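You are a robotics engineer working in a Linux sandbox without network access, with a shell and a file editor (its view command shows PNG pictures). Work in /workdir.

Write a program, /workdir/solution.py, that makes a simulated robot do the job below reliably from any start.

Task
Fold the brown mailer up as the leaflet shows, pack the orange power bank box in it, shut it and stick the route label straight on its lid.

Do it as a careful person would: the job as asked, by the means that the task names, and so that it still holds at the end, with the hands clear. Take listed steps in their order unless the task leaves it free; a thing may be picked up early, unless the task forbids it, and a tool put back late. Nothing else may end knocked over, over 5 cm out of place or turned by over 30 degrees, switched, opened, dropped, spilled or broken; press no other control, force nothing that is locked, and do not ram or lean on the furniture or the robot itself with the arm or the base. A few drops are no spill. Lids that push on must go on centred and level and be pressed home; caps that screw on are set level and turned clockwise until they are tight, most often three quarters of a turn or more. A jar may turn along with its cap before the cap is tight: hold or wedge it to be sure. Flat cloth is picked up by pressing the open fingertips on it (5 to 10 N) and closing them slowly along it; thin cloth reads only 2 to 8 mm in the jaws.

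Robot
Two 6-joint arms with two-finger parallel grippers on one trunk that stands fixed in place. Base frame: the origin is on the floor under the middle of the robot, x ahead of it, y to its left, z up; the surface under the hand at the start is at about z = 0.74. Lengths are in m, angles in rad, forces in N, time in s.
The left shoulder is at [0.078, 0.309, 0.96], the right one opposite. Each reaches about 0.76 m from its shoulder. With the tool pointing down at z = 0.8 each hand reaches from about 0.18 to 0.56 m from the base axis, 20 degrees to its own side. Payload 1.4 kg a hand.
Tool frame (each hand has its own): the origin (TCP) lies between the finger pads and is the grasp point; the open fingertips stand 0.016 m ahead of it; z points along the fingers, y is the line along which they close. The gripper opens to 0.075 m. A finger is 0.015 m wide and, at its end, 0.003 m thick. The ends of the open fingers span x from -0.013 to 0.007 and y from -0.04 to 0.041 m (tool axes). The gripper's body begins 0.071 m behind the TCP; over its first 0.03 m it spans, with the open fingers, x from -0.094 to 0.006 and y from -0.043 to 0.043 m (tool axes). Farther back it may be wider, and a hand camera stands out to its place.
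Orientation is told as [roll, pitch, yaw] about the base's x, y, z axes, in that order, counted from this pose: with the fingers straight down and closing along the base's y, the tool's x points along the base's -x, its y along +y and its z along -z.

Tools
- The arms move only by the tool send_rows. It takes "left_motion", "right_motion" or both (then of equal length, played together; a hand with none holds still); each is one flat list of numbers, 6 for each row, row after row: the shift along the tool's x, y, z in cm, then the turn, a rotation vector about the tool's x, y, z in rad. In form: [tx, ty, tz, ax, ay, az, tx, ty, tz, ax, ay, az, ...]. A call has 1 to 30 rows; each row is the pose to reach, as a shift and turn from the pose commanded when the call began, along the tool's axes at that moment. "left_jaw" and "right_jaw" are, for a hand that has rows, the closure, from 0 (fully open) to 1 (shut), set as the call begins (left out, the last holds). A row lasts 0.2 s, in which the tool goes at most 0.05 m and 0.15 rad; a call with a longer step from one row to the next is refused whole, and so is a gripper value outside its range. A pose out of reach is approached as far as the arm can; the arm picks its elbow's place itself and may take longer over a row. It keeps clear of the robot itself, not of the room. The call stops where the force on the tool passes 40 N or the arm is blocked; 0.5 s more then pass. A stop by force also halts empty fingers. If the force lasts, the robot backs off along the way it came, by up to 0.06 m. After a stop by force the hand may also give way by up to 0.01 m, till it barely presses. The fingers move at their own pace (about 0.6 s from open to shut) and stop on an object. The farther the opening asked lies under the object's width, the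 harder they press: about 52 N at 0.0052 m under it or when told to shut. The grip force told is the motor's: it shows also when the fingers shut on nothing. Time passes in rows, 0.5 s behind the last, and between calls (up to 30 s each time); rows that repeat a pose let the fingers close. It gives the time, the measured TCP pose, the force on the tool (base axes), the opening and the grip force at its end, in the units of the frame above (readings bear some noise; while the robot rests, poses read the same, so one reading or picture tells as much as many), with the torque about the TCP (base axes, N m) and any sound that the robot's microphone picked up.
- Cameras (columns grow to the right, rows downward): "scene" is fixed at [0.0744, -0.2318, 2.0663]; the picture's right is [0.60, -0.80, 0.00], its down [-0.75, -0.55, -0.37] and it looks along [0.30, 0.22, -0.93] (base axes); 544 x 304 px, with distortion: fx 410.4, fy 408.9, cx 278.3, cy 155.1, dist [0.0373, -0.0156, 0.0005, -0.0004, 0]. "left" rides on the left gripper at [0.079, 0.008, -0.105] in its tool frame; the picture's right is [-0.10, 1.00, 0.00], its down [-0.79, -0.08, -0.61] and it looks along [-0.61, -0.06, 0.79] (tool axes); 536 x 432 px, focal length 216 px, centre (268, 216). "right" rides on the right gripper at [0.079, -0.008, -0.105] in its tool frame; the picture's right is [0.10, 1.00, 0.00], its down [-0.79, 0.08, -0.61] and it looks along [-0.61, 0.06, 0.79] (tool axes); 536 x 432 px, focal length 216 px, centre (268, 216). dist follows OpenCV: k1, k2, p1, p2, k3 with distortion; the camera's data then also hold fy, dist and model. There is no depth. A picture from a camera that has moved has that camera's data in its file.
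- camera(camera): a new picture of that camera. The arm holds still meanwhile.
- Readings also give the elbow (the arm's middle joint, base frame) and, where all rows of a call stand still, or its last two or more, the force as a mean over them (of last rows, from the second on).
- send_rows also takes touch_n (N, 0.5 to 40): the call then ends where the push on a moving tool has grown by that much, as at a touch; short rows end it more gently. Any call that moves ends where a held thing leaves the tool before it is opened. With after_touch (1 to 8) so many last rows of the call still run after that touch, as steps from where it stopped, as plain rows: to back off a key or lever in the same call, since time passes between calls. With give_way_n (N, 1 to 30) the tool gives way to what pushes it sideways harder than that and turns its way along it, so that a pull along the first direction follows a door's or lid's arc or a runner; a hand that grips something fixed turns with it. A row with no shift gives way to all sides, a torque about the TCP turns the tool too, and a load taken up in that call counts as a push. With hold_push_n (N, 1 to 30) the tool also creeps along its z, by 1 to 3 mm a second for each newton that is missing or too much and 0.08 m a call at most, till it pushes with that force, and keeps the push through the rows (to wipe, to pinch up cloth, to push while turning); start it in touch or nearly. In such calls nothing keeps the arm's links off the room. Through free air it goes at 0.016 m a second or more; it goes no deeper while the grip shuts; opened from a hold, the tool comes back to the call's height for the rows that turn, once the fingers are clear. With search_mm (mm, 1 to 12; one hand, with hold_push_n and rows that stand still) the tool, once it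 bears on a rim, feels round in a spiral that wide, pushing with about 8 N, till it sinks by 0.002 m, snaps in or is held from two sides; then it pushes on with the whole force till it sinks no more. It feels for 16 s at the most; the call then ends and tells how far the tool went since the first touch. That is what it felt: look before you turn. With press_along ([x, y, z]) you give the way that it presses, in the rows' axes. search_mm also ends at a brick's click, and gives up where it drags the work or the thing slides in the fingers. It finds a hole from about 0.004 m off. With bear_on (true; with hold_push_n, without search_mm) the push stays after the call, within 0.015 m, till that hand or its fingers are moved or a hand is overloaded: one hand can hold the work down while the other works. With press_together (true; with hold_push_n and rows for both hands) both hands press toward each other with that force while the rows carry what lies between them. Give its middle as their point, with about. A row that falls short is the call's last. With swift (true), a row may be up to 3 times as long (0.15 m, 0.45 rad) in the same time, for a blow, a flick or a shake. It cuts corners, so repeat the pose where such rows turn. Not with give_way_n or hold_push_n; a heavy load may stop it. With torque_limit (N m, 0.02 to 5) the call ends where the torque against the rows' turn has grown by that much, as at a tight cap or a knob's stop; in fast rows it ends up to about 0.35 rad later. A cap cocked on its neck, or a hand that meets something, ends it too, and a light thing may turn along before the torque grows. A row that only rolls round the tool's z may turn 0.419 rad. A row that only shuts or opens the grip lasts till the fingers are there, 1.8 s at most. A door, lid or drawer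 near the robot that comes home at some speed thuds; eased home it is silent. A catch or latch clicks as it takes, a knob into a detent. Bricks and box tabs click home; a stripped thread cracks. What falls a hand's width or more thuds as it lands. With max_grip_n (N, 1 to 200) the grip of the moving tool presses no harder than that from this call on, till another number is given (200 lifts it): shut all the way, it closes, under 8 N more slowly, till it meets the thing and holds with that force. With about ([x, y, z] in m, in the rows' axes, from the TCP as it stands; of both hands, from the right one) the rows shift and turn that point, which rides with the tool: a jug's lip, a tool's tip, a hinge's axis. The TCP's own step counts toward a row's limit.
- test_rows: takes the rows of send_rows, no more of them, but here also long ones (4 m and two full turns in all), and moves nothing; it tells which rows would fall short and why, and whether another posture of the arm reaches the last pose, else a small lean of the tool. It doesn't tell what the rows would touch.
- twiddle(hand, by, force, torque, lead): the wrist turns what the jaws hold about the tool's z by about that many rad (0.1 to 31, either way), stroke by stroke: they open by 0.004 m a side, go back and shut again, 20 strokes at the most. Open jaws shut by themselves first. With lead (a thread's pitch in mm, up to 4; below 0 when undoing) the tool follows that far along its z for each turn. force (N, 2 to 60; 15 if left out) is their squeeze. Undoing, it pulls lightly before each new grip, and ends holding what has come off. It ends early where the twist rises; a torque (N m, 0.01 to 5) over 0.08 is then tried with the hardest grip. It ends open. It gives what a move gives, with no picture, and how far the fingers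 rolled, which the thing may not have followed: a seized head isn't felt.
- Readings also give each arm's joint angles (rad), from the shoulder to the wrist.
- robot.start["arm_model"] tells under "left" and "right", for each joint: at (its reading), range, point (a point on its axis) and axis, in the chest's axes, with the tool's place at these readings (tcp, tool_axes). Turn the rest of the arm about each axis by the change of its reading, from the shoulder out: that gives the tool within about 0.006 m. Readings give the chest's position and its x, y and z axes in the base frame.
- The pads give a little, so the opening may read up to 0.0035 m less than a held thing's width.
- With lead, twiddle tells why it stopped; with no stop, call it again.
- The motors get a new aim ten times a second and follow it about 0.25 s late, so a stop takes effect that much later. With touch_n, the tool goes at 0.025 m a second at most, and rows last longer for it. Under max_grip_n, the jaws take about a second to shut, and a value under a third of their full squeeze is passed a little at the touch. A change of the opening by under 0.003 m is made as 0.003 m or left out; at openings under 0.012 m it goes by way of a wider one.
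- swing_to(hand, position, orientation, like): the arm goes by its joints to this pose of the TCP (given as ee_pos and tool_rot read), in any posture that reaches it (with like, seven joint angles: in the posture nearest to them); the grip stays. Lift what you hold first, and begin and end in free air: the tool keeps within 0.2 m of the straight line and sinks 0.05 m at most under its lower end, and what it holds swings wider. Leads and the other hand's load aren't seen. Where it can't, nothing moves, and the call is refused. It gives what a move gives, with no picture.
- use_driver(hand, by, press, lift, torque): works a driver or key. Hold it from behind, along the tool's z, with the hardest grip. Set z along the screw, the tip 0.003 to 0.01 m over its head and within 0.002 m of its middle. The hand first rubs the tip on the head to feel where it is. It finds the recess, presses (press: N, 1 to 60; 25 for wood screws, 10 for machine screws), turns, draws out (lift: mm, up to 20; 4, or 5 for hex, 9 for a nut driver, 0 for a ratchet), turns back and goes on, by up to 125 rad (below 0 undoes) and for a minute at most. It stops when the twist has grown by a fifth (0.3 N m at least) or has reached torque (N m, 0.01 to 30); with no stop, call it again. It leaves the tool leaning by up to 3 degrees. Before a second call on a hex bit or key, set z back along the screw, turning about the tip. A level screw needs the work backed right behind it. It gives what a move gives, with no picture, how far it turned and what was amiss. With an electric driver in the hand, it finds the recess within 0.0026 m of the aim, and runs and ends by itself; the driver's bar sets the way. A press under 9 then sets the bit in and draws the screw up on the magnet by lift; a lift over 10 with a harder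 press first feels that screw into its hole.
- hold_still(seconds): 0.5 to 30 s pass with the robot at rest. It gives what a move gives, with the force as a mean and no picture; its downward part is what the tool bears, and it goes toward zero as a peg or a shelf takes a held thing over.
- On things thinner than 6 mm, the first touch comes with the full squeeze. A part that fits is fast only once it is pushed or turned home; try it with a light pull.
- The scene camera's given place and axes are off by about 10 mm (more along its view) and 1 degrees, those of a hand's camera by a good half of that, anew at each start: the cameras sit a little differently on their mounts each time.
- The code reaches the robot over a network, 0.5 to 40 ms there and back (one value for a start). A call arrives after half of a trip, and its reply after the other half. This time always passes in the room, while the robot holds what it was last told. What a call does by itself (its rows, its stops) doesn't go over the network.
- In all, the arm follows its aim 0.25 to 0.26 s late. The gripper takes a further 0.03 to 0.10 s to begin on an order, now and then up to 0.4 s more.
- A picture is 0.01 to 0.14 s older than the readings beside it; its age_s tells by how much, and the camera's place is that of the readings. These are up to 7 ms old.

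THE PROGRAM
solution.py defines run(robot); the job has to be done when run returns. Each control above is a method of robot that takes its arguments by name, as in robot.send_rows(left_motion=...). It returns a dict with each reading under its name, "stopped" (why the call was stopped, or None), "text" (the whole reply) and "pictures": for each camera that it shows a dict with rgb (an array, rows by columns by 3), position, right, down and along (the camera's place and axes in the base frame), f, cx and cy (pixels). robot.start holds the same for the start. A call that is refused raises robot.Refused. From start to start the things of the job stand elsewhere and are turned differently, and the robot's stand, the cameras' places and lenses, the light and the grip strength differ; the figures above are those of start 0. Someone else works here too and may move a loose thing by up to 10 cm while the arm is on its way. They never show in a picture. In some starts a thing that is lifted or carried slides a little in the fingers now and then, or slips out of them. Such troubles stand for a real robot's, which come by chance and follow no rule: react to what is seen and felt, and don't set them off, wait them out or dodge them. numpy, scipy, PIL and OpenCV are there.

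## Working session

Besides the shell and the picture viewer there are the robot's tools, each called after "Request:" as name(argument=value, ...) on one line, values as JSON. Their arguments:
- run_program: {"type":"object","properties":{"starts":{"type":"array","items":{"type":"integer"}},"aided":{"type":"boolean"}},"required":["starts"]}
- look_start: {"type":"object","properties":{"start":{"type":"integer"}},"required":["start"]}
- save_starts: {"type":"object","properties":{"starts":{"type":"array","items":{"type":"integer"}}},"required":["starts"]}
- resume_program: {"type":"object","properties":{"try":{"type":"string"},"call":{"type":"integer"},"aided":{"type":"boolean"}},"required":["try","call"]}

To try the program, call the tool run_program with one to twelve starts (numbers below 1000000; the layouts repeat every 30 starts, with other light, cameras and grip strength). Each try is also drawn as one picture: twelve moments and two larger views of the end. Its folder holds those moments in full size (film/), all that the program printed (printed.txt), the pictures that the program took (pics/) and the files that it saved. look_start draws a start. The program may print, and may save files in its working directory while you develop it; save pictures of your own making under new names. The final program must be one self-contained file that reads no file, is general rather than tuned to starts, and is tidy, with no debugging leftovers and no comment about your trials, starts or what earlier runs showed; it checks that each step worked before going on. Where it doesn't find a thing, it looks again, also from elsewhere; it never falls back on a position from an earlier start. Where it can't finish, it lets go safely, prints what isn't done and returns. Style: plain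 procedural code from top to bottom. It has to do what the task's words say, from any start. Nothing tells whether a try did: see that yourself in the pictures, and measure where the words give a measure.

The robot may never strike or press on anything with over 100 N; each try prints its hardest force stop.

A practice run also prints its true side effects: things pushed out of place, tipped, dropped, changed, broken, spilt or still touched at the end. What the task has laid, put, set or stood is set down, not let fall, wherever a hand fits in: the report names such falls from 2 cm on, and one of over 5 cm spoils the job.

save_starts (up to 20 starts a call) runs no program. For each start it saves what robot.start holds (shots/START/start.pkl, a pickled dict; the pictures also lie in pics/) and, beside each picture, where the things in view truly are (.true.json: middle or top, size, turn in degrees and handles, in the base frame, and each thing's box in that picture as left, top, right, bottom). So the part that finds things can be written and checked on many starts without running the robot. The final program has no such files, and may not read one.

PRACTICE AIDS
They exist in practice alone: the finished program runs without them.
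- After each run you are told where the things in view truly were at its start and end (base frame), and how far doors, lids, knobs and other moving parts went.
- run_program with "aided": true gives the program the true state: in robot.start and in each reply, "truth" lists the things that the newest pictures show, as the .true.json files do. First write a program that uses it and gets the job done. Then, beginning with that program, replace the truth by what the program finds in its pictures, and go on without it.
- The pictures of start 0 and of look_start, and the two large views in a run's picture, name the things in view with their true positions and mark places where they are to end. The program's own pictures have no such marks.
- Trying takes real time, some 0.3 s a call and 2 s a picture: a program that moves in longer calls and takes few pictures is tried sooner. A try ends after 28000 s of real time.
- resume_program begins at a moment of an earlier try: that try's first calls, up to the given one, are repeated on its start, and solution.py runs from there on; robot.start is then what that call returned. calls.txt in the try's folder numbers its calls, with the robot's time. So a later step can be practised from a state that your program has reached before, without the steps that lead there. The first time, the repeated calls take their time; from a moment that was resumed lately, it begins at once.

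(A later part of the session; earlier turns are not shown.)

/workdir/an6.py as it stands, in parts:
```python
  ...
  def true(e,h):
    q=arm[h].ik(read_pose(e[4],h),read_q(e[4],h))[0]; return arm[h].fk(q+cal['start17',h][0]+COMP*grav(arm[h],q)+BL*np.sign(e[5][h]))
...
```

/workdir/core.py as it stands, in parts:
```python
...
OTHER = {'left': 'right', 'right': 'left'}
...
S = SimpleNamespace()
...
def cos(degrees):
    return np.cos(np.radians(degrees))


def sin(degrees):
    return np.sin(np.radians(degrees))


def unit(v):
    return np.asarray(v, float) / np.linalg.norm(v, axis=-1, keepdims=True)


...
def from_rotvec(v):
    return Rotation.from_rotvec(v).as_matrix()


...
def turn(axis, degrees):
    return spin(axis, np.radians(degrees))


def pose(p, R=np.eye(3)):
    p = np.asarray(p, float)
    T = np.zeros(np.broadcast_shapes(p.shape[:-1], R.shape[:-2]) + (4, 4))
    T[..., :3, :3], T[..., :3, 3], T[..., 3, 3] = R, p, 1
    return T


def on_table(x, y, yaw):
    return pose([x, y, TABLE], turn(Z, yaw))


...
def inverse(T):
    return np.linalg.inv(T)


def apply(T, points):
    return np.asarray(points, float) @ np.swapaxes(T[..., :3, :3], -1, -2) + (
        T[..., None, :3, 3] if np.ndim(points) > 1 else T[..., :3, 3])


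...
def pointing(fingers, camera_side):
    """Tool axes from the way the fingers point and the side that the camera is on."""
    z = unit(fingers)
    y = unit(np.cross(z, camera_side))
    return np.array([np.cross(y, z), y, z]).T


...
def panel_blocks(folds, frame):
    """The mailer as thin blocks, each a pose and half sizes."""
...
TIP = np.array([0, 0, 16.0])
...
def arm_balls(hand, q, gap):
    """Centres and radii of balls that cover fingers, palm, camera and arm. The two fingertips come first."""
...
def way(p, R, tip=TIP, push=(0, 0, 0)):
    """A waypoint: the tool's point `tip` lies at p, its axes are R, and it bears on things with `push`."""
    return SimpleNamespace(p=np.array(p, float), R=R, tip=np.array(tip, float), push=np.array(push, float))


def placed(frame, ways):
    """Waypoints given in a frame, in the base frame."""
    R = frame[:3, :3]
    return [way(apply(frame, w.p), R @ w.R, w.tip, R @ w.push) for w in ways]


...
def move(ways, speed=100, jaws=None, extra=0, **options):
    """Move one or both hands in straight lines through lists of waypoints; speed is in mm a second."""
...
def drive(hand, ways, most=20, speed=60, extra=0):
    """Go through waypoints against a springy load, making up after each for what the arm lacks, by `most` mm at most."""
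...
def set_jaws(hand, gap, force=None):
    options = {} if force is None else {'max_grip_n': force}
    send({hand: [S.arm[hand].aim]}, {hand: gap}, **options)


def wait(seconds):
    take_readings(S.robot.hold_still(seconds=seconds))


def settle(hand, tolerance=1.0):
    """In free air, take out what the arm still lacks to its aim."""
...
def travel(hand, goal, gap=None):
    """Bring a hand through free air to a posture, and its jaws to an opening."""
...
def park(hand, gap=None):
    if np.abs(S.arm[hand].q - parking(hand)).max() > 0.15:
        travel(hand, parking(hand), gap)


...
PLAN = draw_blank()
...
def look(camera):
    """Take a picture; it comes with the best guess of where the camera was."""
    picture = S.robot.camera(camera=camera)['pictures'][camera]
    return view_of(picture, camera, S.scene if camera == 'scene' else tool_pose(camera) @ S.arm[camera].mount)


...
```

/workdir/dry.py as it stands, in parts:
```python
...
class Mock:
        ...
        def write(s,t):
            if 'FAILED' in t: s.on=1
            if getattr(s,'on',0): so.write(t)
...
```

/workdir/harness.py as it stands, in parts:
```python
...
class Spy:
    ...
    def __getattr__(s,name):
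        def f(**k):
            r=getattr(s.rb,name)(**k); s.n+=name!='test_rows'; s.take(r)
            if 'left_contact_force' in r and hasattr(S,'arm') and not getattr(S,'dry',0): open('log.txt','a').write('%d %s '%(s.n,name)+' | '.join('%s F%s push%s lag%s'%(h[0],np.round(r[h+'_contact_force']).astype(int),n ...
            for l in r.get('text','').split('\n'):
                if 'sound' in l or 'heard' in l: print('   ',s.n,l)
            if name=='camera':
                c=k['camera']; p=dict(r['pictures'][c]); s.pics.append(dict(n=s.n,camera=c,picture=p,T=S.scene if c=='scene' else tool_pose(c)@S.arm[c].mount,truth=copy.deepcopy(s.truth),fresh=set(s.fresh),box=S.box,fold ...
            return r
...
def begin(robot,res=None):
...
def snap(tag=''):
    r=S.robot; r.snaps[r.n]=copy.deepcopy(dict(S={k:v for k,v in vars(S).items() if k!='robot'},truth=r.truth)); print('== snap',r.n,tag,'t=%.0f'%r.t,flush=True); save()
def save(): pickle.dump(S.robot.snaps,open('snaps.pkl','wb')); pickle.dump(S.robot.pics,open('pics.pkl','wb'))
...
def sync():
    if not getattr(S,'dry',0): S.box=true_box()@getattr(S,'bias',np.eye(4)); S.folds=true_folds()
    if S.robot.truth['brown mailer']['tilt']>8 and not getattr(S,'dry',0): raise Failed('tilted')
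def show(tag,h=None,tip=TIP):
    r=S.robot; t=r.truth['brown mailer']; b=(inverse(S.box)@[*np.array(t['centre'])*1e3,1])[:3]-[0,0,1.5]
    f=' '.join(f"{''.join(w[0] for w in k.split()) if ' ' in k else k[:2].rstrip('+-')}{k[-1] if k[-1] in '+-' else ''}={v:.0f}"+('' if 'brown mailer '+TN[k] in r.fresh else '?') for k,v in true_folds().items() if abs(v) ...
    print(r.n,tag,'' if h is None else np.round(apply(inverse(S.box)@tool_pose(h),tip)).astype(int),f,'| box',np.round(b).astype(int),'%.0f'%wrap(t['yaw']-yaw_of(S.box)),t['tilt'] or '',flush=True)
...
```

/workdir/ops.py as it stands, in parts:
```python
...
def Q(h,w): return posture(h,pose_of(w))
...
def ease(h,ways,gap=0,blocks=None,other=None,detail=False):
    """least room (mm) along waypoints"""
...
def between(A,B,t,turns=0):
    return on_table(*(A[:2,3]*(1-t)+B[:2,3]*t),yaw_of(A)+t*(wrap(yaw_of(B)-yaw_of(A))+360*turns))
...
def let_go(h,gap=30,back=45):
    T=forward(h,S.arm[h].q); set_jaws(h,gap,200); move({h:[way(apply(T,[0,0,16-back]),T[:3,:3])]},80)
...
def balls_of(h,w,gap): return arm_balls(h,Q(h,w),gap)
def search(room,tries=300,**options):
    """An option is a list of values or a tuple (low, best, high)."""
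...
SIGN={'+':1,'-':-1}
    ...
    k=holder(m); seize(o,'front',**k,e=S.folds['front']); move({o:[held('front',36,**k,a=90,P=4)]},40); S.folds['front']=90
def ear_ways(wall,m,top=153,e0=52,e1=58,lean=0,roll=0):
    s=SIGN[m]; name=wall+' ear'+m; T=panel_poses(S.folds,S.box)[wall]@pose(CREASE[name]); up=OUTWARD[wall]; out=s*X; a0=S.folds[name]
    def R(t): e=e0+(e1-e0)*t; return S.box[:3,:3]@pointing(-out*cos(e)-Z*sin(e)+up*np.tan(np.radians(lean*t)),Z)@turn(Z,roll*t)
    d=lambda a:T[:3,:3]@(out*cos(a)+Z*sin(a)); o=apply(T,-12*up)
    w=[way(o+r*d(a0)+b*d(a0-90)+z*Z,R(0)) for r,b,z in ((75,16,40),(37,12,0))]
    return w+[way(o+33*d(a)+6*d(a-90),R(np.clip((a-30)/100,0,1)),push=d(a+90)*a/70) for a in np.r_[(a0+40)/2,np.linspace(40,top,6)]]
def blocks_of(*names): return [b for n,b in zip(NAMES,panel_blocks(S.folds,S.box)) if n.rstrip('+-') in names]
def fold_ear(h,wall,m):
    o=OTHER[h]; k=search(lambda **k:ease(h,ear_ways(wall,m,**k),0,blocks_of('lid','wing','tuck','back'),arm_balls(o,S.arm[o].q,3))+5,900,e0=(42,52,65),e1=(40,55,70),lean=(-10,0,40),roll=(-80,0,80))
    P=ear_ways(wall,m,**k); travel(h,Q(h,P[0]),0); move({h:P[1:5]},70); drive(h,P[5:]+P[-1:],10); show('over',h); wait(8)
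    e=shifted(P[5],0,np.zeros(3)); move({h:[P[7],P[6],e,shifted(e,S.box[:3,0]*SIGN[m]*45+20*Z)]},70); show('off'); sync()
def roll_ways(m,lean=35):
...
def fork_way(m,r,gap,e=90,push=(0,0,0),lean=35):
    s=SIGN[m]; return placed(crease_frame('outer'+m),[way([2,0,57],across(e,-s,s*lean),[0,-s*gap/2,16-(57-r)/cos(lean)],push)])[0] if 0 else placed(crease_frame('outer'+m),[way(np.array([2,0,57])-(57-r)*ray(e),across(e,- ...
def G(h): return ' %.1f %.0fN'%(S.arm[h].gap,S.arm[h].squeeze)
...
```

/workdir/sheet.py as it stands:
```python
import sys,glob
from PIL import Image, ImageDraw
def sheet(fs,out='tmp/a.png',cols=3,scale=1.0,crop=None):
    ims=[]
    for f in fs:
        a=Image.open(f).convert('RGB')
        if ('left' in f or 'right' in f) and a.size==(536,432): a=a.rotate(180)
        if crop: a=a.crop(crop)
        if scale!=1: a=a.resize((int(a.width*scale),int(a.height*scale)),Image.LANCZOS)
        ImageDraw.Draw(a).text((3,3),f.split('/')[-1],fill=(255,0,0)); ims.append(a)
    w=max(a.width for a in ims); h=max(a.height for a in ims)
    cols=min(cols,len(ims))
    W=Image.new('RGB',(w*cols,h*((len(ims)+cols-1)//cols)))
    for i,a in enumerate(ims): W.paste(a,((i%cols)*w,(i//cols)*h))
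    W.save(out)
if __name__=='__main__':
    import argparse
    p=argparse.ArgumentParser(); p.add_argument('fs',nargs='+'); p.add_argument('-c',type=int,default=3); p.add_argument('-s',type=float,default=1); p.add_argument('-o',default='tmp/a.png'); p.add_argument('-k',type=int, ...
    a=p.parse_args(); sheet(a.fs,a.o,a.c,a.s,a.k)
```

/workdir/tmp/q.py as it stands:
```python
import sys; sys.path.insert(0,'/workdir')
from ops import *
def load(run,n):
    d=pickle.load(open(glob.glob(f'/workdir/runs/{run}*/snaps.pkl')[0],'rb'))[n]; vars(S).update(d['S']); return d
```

```bash
cd /workdir
ls runs/065_start22/pics; grep -i -c 'click' runs/065_start22/calls.txt; tail -12 runs/065_start22/calls.txt | cut -c1-260; python sheet.py $(ls runs/065_start22/pics/*_left.png | tail -2) $(ls runs/065_start22/pics/*_right.png | tail -1) $(ls runs/065_start22/pics/*_scene.png | tail -1) -c 2 -s 1.3
```

```text
264_left.json
264_left.png
265_right.json
265_right.png
266_scene.json
266_scene.png
275_left.json
275_left.png
292_left.json
292_left.png
296_left.json
296_left.png
297_right.json
297_right.png
298_scene.json
298_scene.png
0
239 485.3 s send_rows
240 486.8 s send_rows
241 488.0 s send_rows
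242 489.4 s send_rows
243 491.0 s hold_still
244 491.0 s camera
245 492.3 s send_rows
246 493.3 s send_rows
247 494.6 s send_rows
248 494.6 s camera
249 494.7 s camera
250 494.7 s camera
```

View /workdir/tmp/a.png

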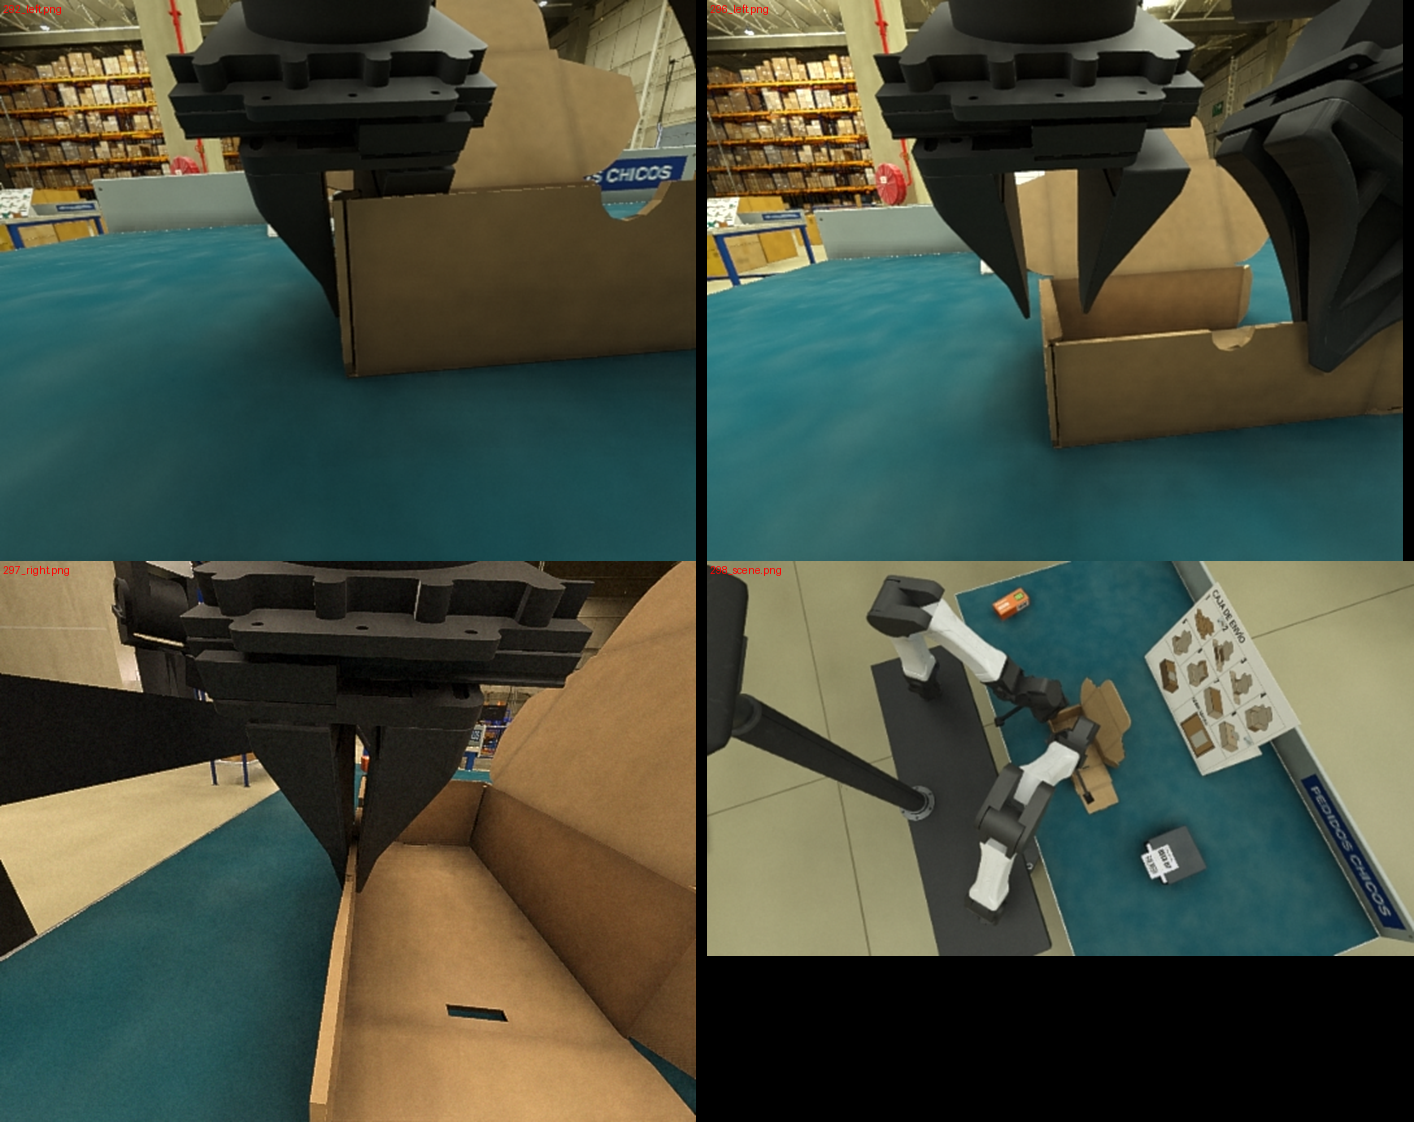

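```bash
cd /workdir
python - <<'E'
s=open('harness.py').read()
s=s.replace("""                if 'sound' in l or 'heard' in l: print('   ',s.n,l)""","""                if re.search('sound|heard|click|thud|microph|crack|snap',l): print('   ',s.n,l[:150])
            if not getattr(S,'dry',0) and name!='camera': open('texts.txt','a').write('#%d %s\\n'%(s.n,r.get('text','')[:900]))""")
open('harness.py','w').write(s)
s=open('ops.py').read()
s+='''
def top_ways(m,e,lean,side):
    s=SIGN[m]; R=pointing(-s*X*cos(e)-Z*sin(e)+Y*np.tan(np.radians(lean)),side*s*X)
    return placed(S.box,[way([s*84.5,-8,z],R,push=(0,0,-P)) for z,P in ((90,0),(61,0),(62,12))])
def press_top(h,m):
    o=OTHER[h]; k=search(lambda **k:ease(h,top_ways(m,**k),30,panel_blocks(S.folds,S.box),arm_balls(o,S.arm[o].q,3)),e=(70,90,100),lean=(-5,0,15),side=[1,-1])
    P=top_ways(m,**k); travel(h,Q(h,P[0]),30); settle(h); move({h:P[1:]},40); wait(1); show('top',h); move({h:P[1::-1]}); show('off')
def wall_way(m,box,r=24,lean=35,P=0,gap=9):
    s=SIGN[m]; return placed(box,[way([s*84.8,0,r],pointing(Y*sin(lean)-Z*cos(lean),-Y),push=(0,0,-P))])[0]
def grip_wall(h,m):
    travel(h,Q(h,wall_way(m,S.box,80)),36); settle(h); move({h:[wall_way(m,S.box)]},60); set_jaws(h,0,25); wait(.5); show('wall'+G(h),h)
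def carry_wall(h,m,goal):
    move({h:[wall_way(m,pose(5*Z)@between(S.box,goal,t)) for t in np.linspace(0,1,4)]+[wall_way(m,goal,P=4)]},80); S.box=goal; show('carried',h)
def tilted(m,a):
    c=np.array([SIGN[m]*90,0,0]); R=turn(Y,SIGN[m]*a); return S.box@pose(c-R@c,R)
def roll_up2(h,o,m):
    P=roll_ways(m); n={'+':'-','-':'+'}[m]; travel(h,Q(h,P[0][0]),0); move({h:P[0][1:]},60); settle(h)
    move({o:[wall_way(n,tilted(n,9),P=1)]},50); show('lifted')
    move({h:P[1]},60); move({o:[wall_way(n,S.box,P=4)]},50); show('down',h); look(h); sync(); P=roll_ways(m)
    move({h:P[2]},60); show('up',h)
    move({h:P[3][:1]},60,{h:40},max_grip_n=200); show('open',h); move({h:P[3][1:3]},50); show('r1',h); move({h:P[3][3:]},50); show('r2',h)
def roll_in2(h,m):
    move({h:[fork_way(m,28,28,90,(0,0,-3))]},30,{h:28}); show('r3',h); x=drive(h,[fork_way(m,16,24,90,(0,0,-2))]*2,10); show('r4'+G(h),h)
    move({h:[fork_way(m,16,10)]*3},30,{h:0},x,max_grip_n=22); wait(1); show('sq'+G(h),h)
    move({h:[fork_way(m,14,10,90,(0,0,-12))]},30); show('down'+G(h),h); move({h:[fork_way(m,16,10)]},30); let_go(h,26,65); show('off'); sync()
def aim_camera(h,point,distance,direction):
    def W(roll,a,b):
        C=pointing(from_rotvec([a,b,0])@unit(direction),X)@turn(Z,roll); T=pose(point-C[:,2]*distance,C)@inverse(S.arm[h].mount); return way(apply(T,TIP),T[:3,:3])
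    k=search(lambda **k:ease(h,[W(**k)],75,panel_blocks(S.folds,S.box)),roll=(-180,90,180),a=(-.3,0,.3),b=(-.3,0,.3)); travel(h,Q(h,W(**k)),75); look(h)
'''
open('ops.py','w').write(s)
E
cat > solution.py <<'E'
import sys; sys.path.insert(0,'/workdir')
from ops import *
@guarded
def run(robot):
    begin(robot,('065_start22',247)); h='left'; o='right'; dry=getattr(S,'dry',0)
    press_top(h,'-'); sync(); grip_wall(h,'-'); let_go(o,30,55); park(o)
    carry_wall(h,'-',on_table(385,115,-100)); sync(); look('scene'); look(h)
    for w in ('front','back'):
        fold_ear(o,w,'+')
        if dry: S.folds[w+' ear+']=90
    snap(); look(o); look(h); look('scene')
    roll_up2(o,h,'+'); roll_in2(o,'+')
    if dry: S.folds.update({n+'+':90 for n in ('outer','top','inner')})
    look(o); press_top(o,'+'); let_go(h,30,65); sync(); park(h); snap(); look('scene')
    L=np.array(S.robot.truth['route label']['centre'])*1e3
    for d in ([.5,0,-1],[1,0,-.55]): aim_camera(o,L-[30,0,0],190,d)
    park(o); snap()
E
V=1 python dry.py 22 065 247 2>&1 | grep '!!\|FAIL\|dry\|chose\|Error'
```

```text
   chose {'e': 73, 'lean': 0, 'side': -1} 25
   chose {'e0': 53, 'e1': 55, 'lean': 0, 'roll': -18} -69
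FAILED [('run', 9), ('fold_ear', 116), ('travel', 510)] the right hand cannot reach its goal
dry end t=25
```

```bash
cd /workdir; cat > tmp/e1.py <<'E'
from q import *
import io,contextlib
load('065_start22',247); S.feeder=None
for x in (350,400,450):
 for y in (-40,20,80):
  row=[]
  for yaw in (-130,-115,-100,-85,-70):
    S.box=on_table(x,y,yaw); hw=wall_way('-',S.box,P=4); a=ease('left',[hw]); ob=balls_of('left',hw,9) if a>-200 else None
    e=[max(ease('right',ear_ways(w,'+',roll=r),0,None,ob) for r in (-40,-20,0,20,40)) for w in ('front','back')]
    r=min(ease('right',P,20,None,ob) for P in roll_ways('+'))
    row.append('%4d%5d%5d%5d'%(a,*e,r))
  print(x,'%4d'%y,' |'.join(row))
E
cd tmp; python e1.py
```

```text
350  -40   55 -171  -80  -66 |  55  -69  -16  -52 |  28   -9   17  -17 |   7   17   16  -16 |  -3   17  -25  -23
350   20   55 -152 -121  -79 |  55 -116  -55  -56 |  27  -29   -2  -14 |   6   17   17  -18 |  -3   17  -25  -11
350   80   55 -135 -149  -80 |  54 -144  -87  -56 |  26  -68  -31   -7 |   6    5   16  -13 |  -4   17  -23  -15
400  -40   55 -144  -74  -57 |  55  -56  -17  -11 |  55   17   17   -6 |  55   17  -12   -8 |  45   17 -200 -200
400   20   55 -172 -108  -61 |  55  -97  -49  -12 |  55  -19    1   -4 |  55   17  -12   -8 |  45   17 -200 -200
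400   80   55 -156 -135  -63 |  55 -125  -77  -11 |  55  -53  -23    0 |  55   15  -10   -4 |  44   17 -200 -200
450  -40   55 -126  -71  -21 |  55  -48  -17    5 |  55   17    9    1 |  55   17 -200   -1 |  55   16 -200 -200
450   20   55 -154 -100  -21 |  55  -83  -45   10 |  55  -11    4    2 |  55   17 -200   -1 |  55   16 -200 -200
450   80   55 -173 -125  -20 |  55 -110  -70   11 |  55  -42  -18    6 |  55   17 -200   -2 |  55   13 -200 -200
```

```bash
cd /workdir; python - <<'E'
s=open('ops.py').read()
s=s.replace("def ear_ways(wall,m,top=153,e0=52,e1=58,lean=0,roll=0):","def ear_ways(wall,m,top=153,e0=52,e1=58,lean=0,roll=0,roll0=0):").replace("@turn(Z,roll*t)","@turn(Z,roll0+(roll-roll0)*t)")
s=s.replace("+5,900,e0=(42,52,65),e1=(40,55,70),lean=(-10,0,40),roll=(-80,0,80))","+5,600,e0=(42,52,65),e1=(40,55,70),lean=(-10,0,40),roll=(-110,0,110),roll0=(-110,0,110))")
open('ops.py','w').write(s)
E
cat > tmp/e1.py <<'E'
from q import *
import json
load('065_start22',247); S.feeder=None
for x in (370,400,440):
 for y in (40,140):
  row=[]
  for yaw in (-125,-110,-95,-80):
    S.box=on_table(x,y,yaw); hw=wall_way('-',S.box,P=4); a=ease('left',[hw]); ob=balls_of('left',hw,9) if a>-200 else None
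    e=[max((ease('right',ear_ways(w,'+',roll=r,roll0=r,lean=l),0,blocks_of('lid','wing','tuck','back'),ob),r) for r in range(-120,121,20) for l in (0,20)) for w in ('front','back')]
    r=np.min([ease('right',P,20,None,ob,True) for P in roll_ways('+')],0)
    row.append('%3d e%3d@%4d %3d@%4d r%4d%4d'%(a,*e[0],*e[1],*r[:2]))
  print(x,'%4d'%y,' |'.join(row))
for n in range(30):
    T={t['name']:t for t in json.load(open(f'/workdir/shots/{n}/pics/000_scene.true.json'))['things']}
    f=lambda k:'%4d%5d%5d'%(*(np.array(T[k]['centre'][:2])*1e3),T[k]['yaw']) if k in T else '      ?       '
    print('%2d'%n,f('brown mailer'),'|',f('orange power bank box'),'|',f('route label'),end='\n' if n%2 else '   ||  ')
E
cd tmp; python e1.py
```

```text
370   40  55 e-29@ -60  -3@ 100 r -33 -61 | 55 e  3@ -40  -5@ -40 r  15 -18 | 39 e 16@ -20   4@ -60 r  50  21 | 21 e 18@ -20  -6@   0 r  41  38
370  140  55 e-26@ -60  -3@ 100 r -19 -66 | 50 e -3@ -60  -2@ 100 r  30 -16 | 36 e 14@ -40   1@ -60 r  48  23 | 20 e 18@ -20 -11@   0 r  46  40
400   40  55 e -6@ -60  -2@ 100 r -15 -47 | 55 e 14@ -40  -5@ -40 r  32  13 | 55 e 18@ -20  -2@ -20 r  67  50 | 51 e 18@ -20 -26@  20 r  29  67
400  140  55 e-15@ -60   3@  80 r  -4 -45 | 55 e -2@ -60  -2@ 100 r  35  14 | 55 e 32@ 120   0@ -60 r  43  52 | 47 e 18@ -20 -33@ 120 r  35  69
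440   40  55 e  4@ 120  -2@ 100 r  10 -12 | 55 e 30@ 120  -2@ -60 r  55  53 | 55 e 18@ -20 -14@   0 r  56  86 | 55 e 18@ -20 -71@ 120 r   6  95
440  140  55 e  6@ 120  -2@ 100 r   8 -11 | 55 e 32@ 120  -2@ 100 r  26  54 | 55 e 32@ 120  -6@ 120 r  35  76 | 55 e 18@ -20 -200@ 120 r  14  94
 0  409  -14  -97 |  632  143 -160 |  513 -342 -119   ||   1  452   21  172 |  334  255  118 |  536 -284  -67
 2  454  114  174 |  335  403 -104 |  546 -262  -60   ||   3  381   80  -75 |  553  372  137 |  445 -258 -114
 4  494   -8   40 |  501  357 -143 |  421 -354  -77   ||   5  264  -49  -88 |  305  244 -157 |  375 -413  -69
 6  453  -21  -33 |  399  316  -50 |  505 -451  -62   ||   7  474   16  -40 |  337  327  -91 |  498 -277  -53
 8  344  185  -52 |  317  461  119 |  382 -210  -62   ||   9  390  214  -70 |  408  486  107 |  472 -212  -76
10  482   30  -65 |  493  362  -67 |  625 -289  -60   ||  11  440  137  -39 |  622  478  -27 |  507 -169 -126
12  447  -13   81 |  505  279   37 |  428 -401  -54   ||  13  493  -25 -123 |  423  179    1 |  410 -364 -126
14  393   93   45 |  401  419  -55 |  404 -242  -64   ||  15  533   51  101 |  460  420 -104 |  678 -298  -93
16  477  -60  -95 |  436  331   -4 |  352 -405 -101   ||  17  425  -52  -90 |  545  309  -81 |  710 -286 -124
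18  509  -80   78 |  498  252 -160 |  529 -360 -112   ||  19  409  230  -27 |  368  548 -144 |  519 -117  -99
20  437  270  131 |  548  511   50 |  513 -206  -59   ||  21  292  179 -149 |  415  449   80 |  489 -269  -70
22  358   -9  -56 |  404  321   10 |  483 -341  -88   ||  23  374  120 -128 |  465  417 -120 |  411 -183 -125
24  382   36 -111 |  274  235  175 |  478 -367  -55   ||  25  483  208 -135 |  386  421  137 |  504 -318  -55
26  424  -50   28 |  565  209   43 |  432 -438  -62   ||  27  426    0   72 |  462  384  -85 |  364 -382 -121
28  461  129 -120 |  524  470 -110 |  462 -218 -110   ||  29  466  -51  -11 |  327  240 -163 |  404 -318 -113
```

```bash
cd /workdir; sed -i 's/on_table(385,115,-100)/on_table(405,95,-98)/' solution.py; V=1 python dry.py 22 065 247 2>&1 | grep '!!\|FAIL\|dry\|chose\|Error'
```

```text
   chose {'e': 73, 'lean': 0, 'side': -1} 25
   chose {'e0': 52, 'e1': 55, 'lean': 0, 'roll': -34, 'roll0': -30} 26
   chose {'e0': 52, 'e1': 55, 'lean': 40, 'roll': -102, 'roll0': -17} 21
   chose {'e': 77, 'lean': 0, 'side': 1} 25
   chose {'roll': 149, 'a': 0, 'b': 0} 26
   chose {'roll': 167, 'a': 0, 'b': 0} 26
dry end t=123
```

Request:
resume_program(try="065_start22", call=247, aided=true)

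```text
start 22: the program ran to its end; ended at 643 s after 79 calls; force stops 0; side effects: none; picture: runs/066_start22/film.png
truly, at the start (base frame, m): brown mailer middle [0.358, -0.009, 0.741], turned -56.0 degrees; orange power bank box middle [0.404, 0.321, 0.755], turned 10.0 degrees; brown mailer inside top [0.361, -0.006, 0.743], turned -56.0 degrees; route label middle [0.483, -0.341, 0.815], turned -88.0 degrees; brown mailer left wall top middle [0.274, 0.117, 0.741], turned to -0.0 degrees (shut 90.0, open 0.0); brown mailer left outer wall middle [0.293, 0.09, 0.741], turned to -0.0 degrees (shut 90.0, open 0.0); brown mailer left back ear middle [0.365, 0.125, 0.741], turned to 0.0 degrees (shut 90.0, open 0.0); brown mailer left inner wall middle [0.257, 0.144, 0.741], turned to -0.0 degrees (shut 90.0, open 0.0); brown mailer left front ear middle [0.232, 0.037, 0.741], turned to -0.0 degrees (shut 90.0, open 0.0); brown mailer left lid wing middle [0.437, 0.162, 0.741], turned to 0.0 degrees (shut 90.0, open 0.0); brown mailer back wall middle [0.426, 0.036, 0.741], turned to -0.0 degrees (shut 90.0, open 0.0); brown mailer front wall middle [0.291, -0.053, 0.741], turned to 0.0 degrees (shut 90.0, open 0.0); brown mailer lid middle [0.492, 0.08, 0.741], turned to -0.0 degrees (shut 90.0, open 0.0); brown mailer tuck flap middle [0.555, 0.122, 0.741], turned to -0.0 degrees (shut 90.0, open 0.0); brown mailer right back ear middle [0.484, -0.054, 0.741], turned to 0.0 degrees (shut 90.0, open 0.0); brown mailer right outer wall middle [0.423, -0.107, 0.741], turned to -0.0 degrees (shut 90.0, open 0.0)
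truly, at the end (base frame, m): brown mailer middle [0.392, 0.107, 0.741], turned -98.0 degrees; orange power bank box middle [0.369, 0.584, 0.755], turned 16.0 degrees; brown mailer inside top [0.396, 0.106, 0.743], turned -98.0 degrees; route label middle [0.483, -0.341, 0.815], turned -88.0 degrees; brown mailer left wall top middle [0.404, 0.191, 0.801], turned to 80.4 degrees (shut 90.0, open 0.0); brown mailer left front ear middle [0.375, 0.195, 0.77], turned to 89.5 degrees (shut 90.0, open 0.0); brown mailer left outer wall middle [0.404, 0.194, 0.771], turned to 89.6 degrees (shut 90.0, open 0.0); label feeder middle [0.529, -0.34, 0.777], turned -88.0 degrees; brown mailer left inner wall middle [0.403, 0.187, 0.773], turned to 98.8 degrees (shut 90.0, open 0.0); brown mailer left lid wing middle [0.479, 0.194, 0.845], turned to -1.4 degrees (shut 90.0, open 0.0); brown mailer front wall middle [0.341, 0.114, 0.771], turned to 89.6 degrees (shut 90.0, open 0.0)
truly, parts that move: brown mailer left wall top turns from 90 (shut) to 0 (open) degrees: -0 at the start, -0 to 99.5 on the way, 80.4 at the end; brown mailer left outer wall turns from 90 (shut) to 0 (open) degrees: -0 at the start, -0 to 90.6 on the way, 89.6 at the end; brown mailer left back ear turns from 90 (shut) to 0 (open) degrees: 0 at the start, -42.6 to 170.4 on the way, 89.9 at the end; brown mailer left inner wall turns from 90 (shut) to 0 (open) degrees: -0 at the start, -0 to 106.9 on the way, 98.8 at the end; brown mailer left front ear turns from 90 (shut) to 0 (open) degrees: -0 at the start, -0 to 95.1 on the way, 89.5 at the end; brown mailer left lid wing turns from 90 (shut) to 0 (open) degrees: 0 at the start, -1.5 to 0 on the way, -1.4 at the end; brown mailer back wall turns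 from 90 (shut) to 0 (open) degrees: -0 at the start, -0 to 92.7 on the way, 89.2 at the end; brown mailer front wall turns from 90 (shut) to 0 (open) degrees: 0 at the start, 0 to 91.7 on the way, 89.6 at the end
-=90 ou-=90 to-=80 in-=100 | box [-3 -6  2] 1 1
   chose {'e0': 52, 'e1': 55, 'lean': -1, 'roll': -33, 'roll0': -32} 31
274 over [ 58 -34  17] fr=90 ba=89 li=-25? fe+=152 be+=-42 fe-=90 be-=90? ou-=90 to-=80 in-=100 | box [-1 -1  0] -1 
276 off  fr=90 ba=89 li=-25? fe+=87 be+=-42 fe-=90 be-=90? ou-=90 to-=80 in-=100 | box [-1 -1  0] -1 
   chose {'e0': 52, 'e1': 55, 'lean': 39, 'roll': -104, 'roll0': -19} 21
283 over [58 37 25] fr=90 ba=89 li=-25 fe+=87 be+=163 fe-=90 be-=90? ou-=90 to-=80 in-=100 | box [-1  0  0] 0 
285 off  fr=90 ba=89 li=-25? fe+=82 be+=96 fe-=90 be-=90? ou-=90 to-=80 in-=100 | box [-1  0  0] -1 
== snap 285  t=579
293 lifted  fr=90 ba=89 li=-25 fe+=82 be+=96? fe-=90 be-=90? ou-=90 to-=80 in-=100 | box [-3 -1 14] 0 8
295 down [191   3   2] fr=90 ba=89 li=-25? fe+=82 be+=96 ou+=9 to+=5 in+=4 fe-=90 be-=90? ou-=90 to-=80 in-=100 | box [ 1 -4  0] -1 
297 up [125  -6  85] fr=90 ba=89? li=-25? fe+=87 be+=96 ou+=65 to+=6 in+=5 fe-=90 be-=90 ou-=90 to-=80 in-=100 | box [-1  0  0] 0 
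298 open [107  -5  58] fr=90 ba=89? li=-25? fe+=89 be+=96 ou+=87 to+=4 in+=3 fe-=90 be-=90 ou-=90 to-=80 in-=100 | box [-1  0  0] 0 
299 r1 [70  4 65] fr=90 ba=89? li=-25? fe+=92 be+=96 ou+=90 to+=68 in+=10 fe-=90 be-=90 ou-=90 to-=80 in-=100 | box [-4  0  0] 0 
300 r2 [66  5 46] fr=90 ba=89 li=-25? fe+=92 be+=95 ou+=90 to+=99 in+=21 fe-=90 be-=90 ou-=90 to-=80 in-=100 | box [-4  0  0] 0 
301 r3 [73 -1 25] fr=90 ba=89 li=-25? fe+=91 be+=93 ou+=90 to+=99 in+=58 fe-=90 be-=90 ou-=90 to-=80 in-=100 | box [-4  0  0] 0 
303 r4 26.5 1N [73  0 20] fr=90 ba=89 li=-25? fe+=90 be+=92 ou+=90 to+=99 in+=60 fe-=90 be-=90 ou-=90 to-=80 in-=100 | box [-4  0  0] 0 
305 sq 8.8 18N [82  0 18] fr=90 ba=89 li=-25? fe+=90 be+=90 ou+=90 to+=71 in+=109 fe-=90 be-=90 ou-=90 to-=80 in-=100 | box [-4  1  0] 0 
    306 heard: click
306 down 9.2 20N [84  3 21] fr=90 ba=89 li=-25? fe+=90 be+=90 ou+=90 to+=81 in+=100 fe-=90 be-=90 ou-=90 to-=80 in-=100 | box [-4  1  0] 0 
309 off  fr=90 ba=89 li=-25? fe+=89 be+=89 ou+=90 to+=81 in+=98 fe-=90 be-=90 ou-=90 to-=80 in-=100 | box [-4  1  0] 0 
   chose {'e': 75, 'lean': 0, 'side': 1} 26
316 top [86 -9 66] fr=90 ba=89 li=-25? fe+=89 be+=89 ou+=90 to+=81 in+=98 fe-=90 be-=90? ou-=90 to-=80 in-=100 | box [0 0 0] 0 
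317 off  fr=90 ba=89 li=-25? fe+=89 be+=90 ou+=90 to+=81 in+=98 fe-=90 be-=90? ou-=90 to-=80 in-=100 | box [0 0 0] 0 
== snap 320  t=627
   chose {'roll': 149, 'a': 0, 'b': 0} 26
   chose {'roll': 167, 'a': 0, 'b': 0} 26
== snap 326  t=644
```

```bash
cd /workdir
head -12 runs/066_start22/printed.txt; grep -n -A8 '#306' runs/066_start22/texts.txt | cut -c1-200 | head -30;  ls runs/066_start22/pics | grep png | tr '\n' ' '; python sheet.py $(ls runs/066_start22/pics/*_right.png | tail -2) -c 2 -s 1.6
```

```text
   chose {'e': 73, 'lean': 0, 'side': -1} 25
    252 heard: click
253 top [-85 -13  64] fr=90 ba=89 li=-25? be+=-42 fe-=90 be-=89 ou-=90 to-=80 in-=99 | box [0 0 0] 0 
254 off  fr=90 ba=89 li=-25 be+=-42? fe-=90 be-=89 ou-=90 to-=80 in-=99 | box [0 0 0] 0 
261 wall 8.8 33N [-86  -3  20] fr=90 ba=89 li=-25? be+=-42 fe-=90 be-=90 ou-=90 to-=80 in-=100 | box [-1  0  0] 0 
265 carried [-89 -10  21] fr=90 ba=89 li=-25 be+=-42 fe-=90 be-=90 ou-=90 to-=80 in-=100 | box [-3 -6  2] 1 1
   chose {'e0': 52, 'e1': 55, 'lean': -1, 'roll': -33, 'roll0': -32} 31
274 over [ 58 -34  17] fr=90 ba=89 li=-25? fe+=152 be+=-42 fe-=90 be-=90? ou-=90 to-=80 in-=100 | box [-1 -1  0] -1 
276 off  fr=90 ba=89 li=-25? fe+=87 be+=-42 fe-=90 be-=90? ou-=90 to-=80 in-=100 | box [-1 -1  0] -1 
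   chose {'e0': 52, 'e1': 55, 'lean': 39, 'roll': -104, 'roll0': -19} 21
283 over [58 37 25] fr=90 ba=89 li=-25 fe+=87 be+=163 fe-=90 be-=90? ou-=90 to-=80 in-=100 | box [-1  0  0] 0 
285 off  fr=90 ba=89 li=-25? fe+=82 be+=96 fe-=90 be-=90? ou-=90 to-=80 in-=100 | box [-1  0  0] -1 
1053:#306 t: 604.4
1054-left_ee_pos: [0.3975, 0.1875, 0.7725]
1055-left_tool_rot: [-0.047, -0.576, -0.094]
1056-left_contact_force: [-4.3, 3.0, 5.6]
1057-left_wrist_torque: [-0.13, 0.26, 0.02]
1058-left_finger_gap: 0.0088
1059-left_finger_force: 32.5
1060-left_joint angles: [0.337, 0.38, 0.0, 2.393, -0.202, 1.656, 0.204]
1061-left_elbow: [0.1711, 0.2611, 1.2052]
317_scene.png 318_left.png 338_right.png 339_left.png 340_scene.png 348_right.png 362_right.png 374_scene.png 376_right.png 378_right.png 
```

View /workdir/tmp/a.png

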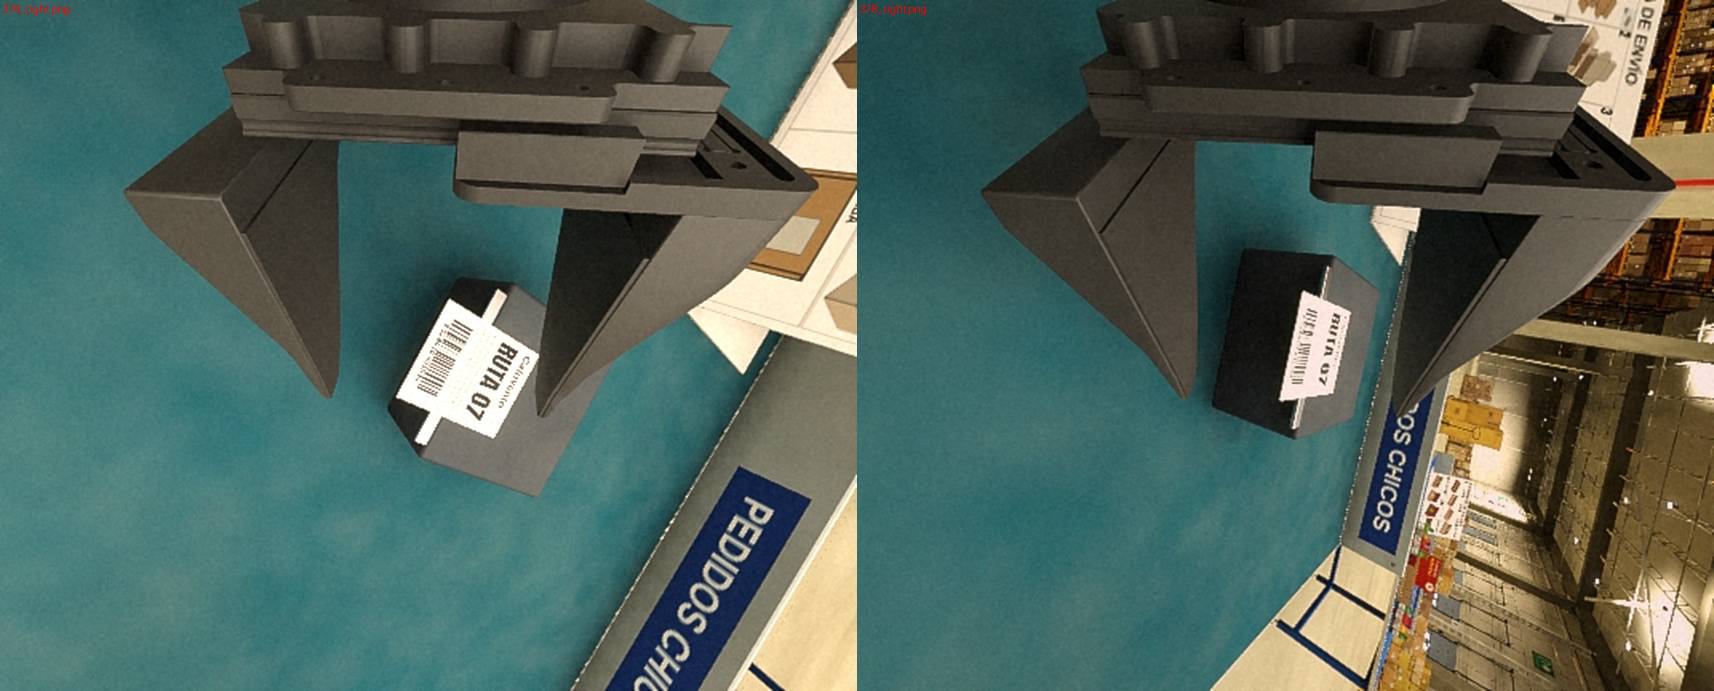

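```bash
cd /workdir; python - <<'E'
import pickle,numpy as np,cv2
from PIL import Image
P=pickle.load(open('runs/066_start22/pics.pkl','rb')) if 0 else None
a=Image.open('runs/066_start22/pics/376_right.png').rotate(180).crop((225,160,365,320)).resize((700,800),Image.LANCZOS)
b=Image.open('runs/066_start22/pics/378_right.png').rotate(180).crop((205,140,345,300)).resize((700,800),Image.LANCZOS)
W=Image.new('RGB',(1400,800)); W.paste(a,(0,0)); W.paste(b,(700,0)); W.save('tmp/a.png')
E
python - <<'E'
import sys; sys.path.insert(0,'/workdir/tmp')
from q import *
d=load('066_start22',326)
for k in ('route label','label feeder','brown mailer inside','orange power bank box'): print(d['truth'][k])
print([k for k in d['truth'] if not k.startswith('brown mailer')])
E
ls runs | head -30 | tr '\n' ' '
```

```text
{'name': 'route label', 'centre': [0.483, -0.341, 0.815], 'size': [0.06, 0.074, 0.0], 'yaw': -88.0, 'tilt': 0, 'foot_top_z': [0.815, 0.816]}
{'name': 'label feeder', 'centre': [0.529, -0.34, 0.777], 'size': [0.12, 0.118, 0.075], 'yaw': -88.0, 'tilt': 0, 'foot_top_z': [0.74, 0.815]}
{'name': 'brown mailer inside', 'top': [0.396, 0.106, 0.743], 'size': [0.132, 0.076], 'yaw': -98.0}
{'name': 'orange power bank box', 'centre': [0.369, 0.584, 0.755], 'size': [0.11, 0.05, 0.03], 'yaw': 16.0, 'tilt': 0, 'foot_top_z': [0.74, 0.77]}
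['orange power bank box', 'route label', 'label feeder', 'mailer leaflet']
003_start0 004_start5 005_start0 006_start17 006_start22 007_start17 008_start17 009_start17 010_start17 011_start17 012_start17 013_start17 014_start17 015_start17 016_start17 017_start17 018_start17 019_start17 020_start17 021_start17 022_start17 023_start17 024_start17 025_start17 026_start17 027_start17 028_start22 029_start22 030_start22 031_start22 
```

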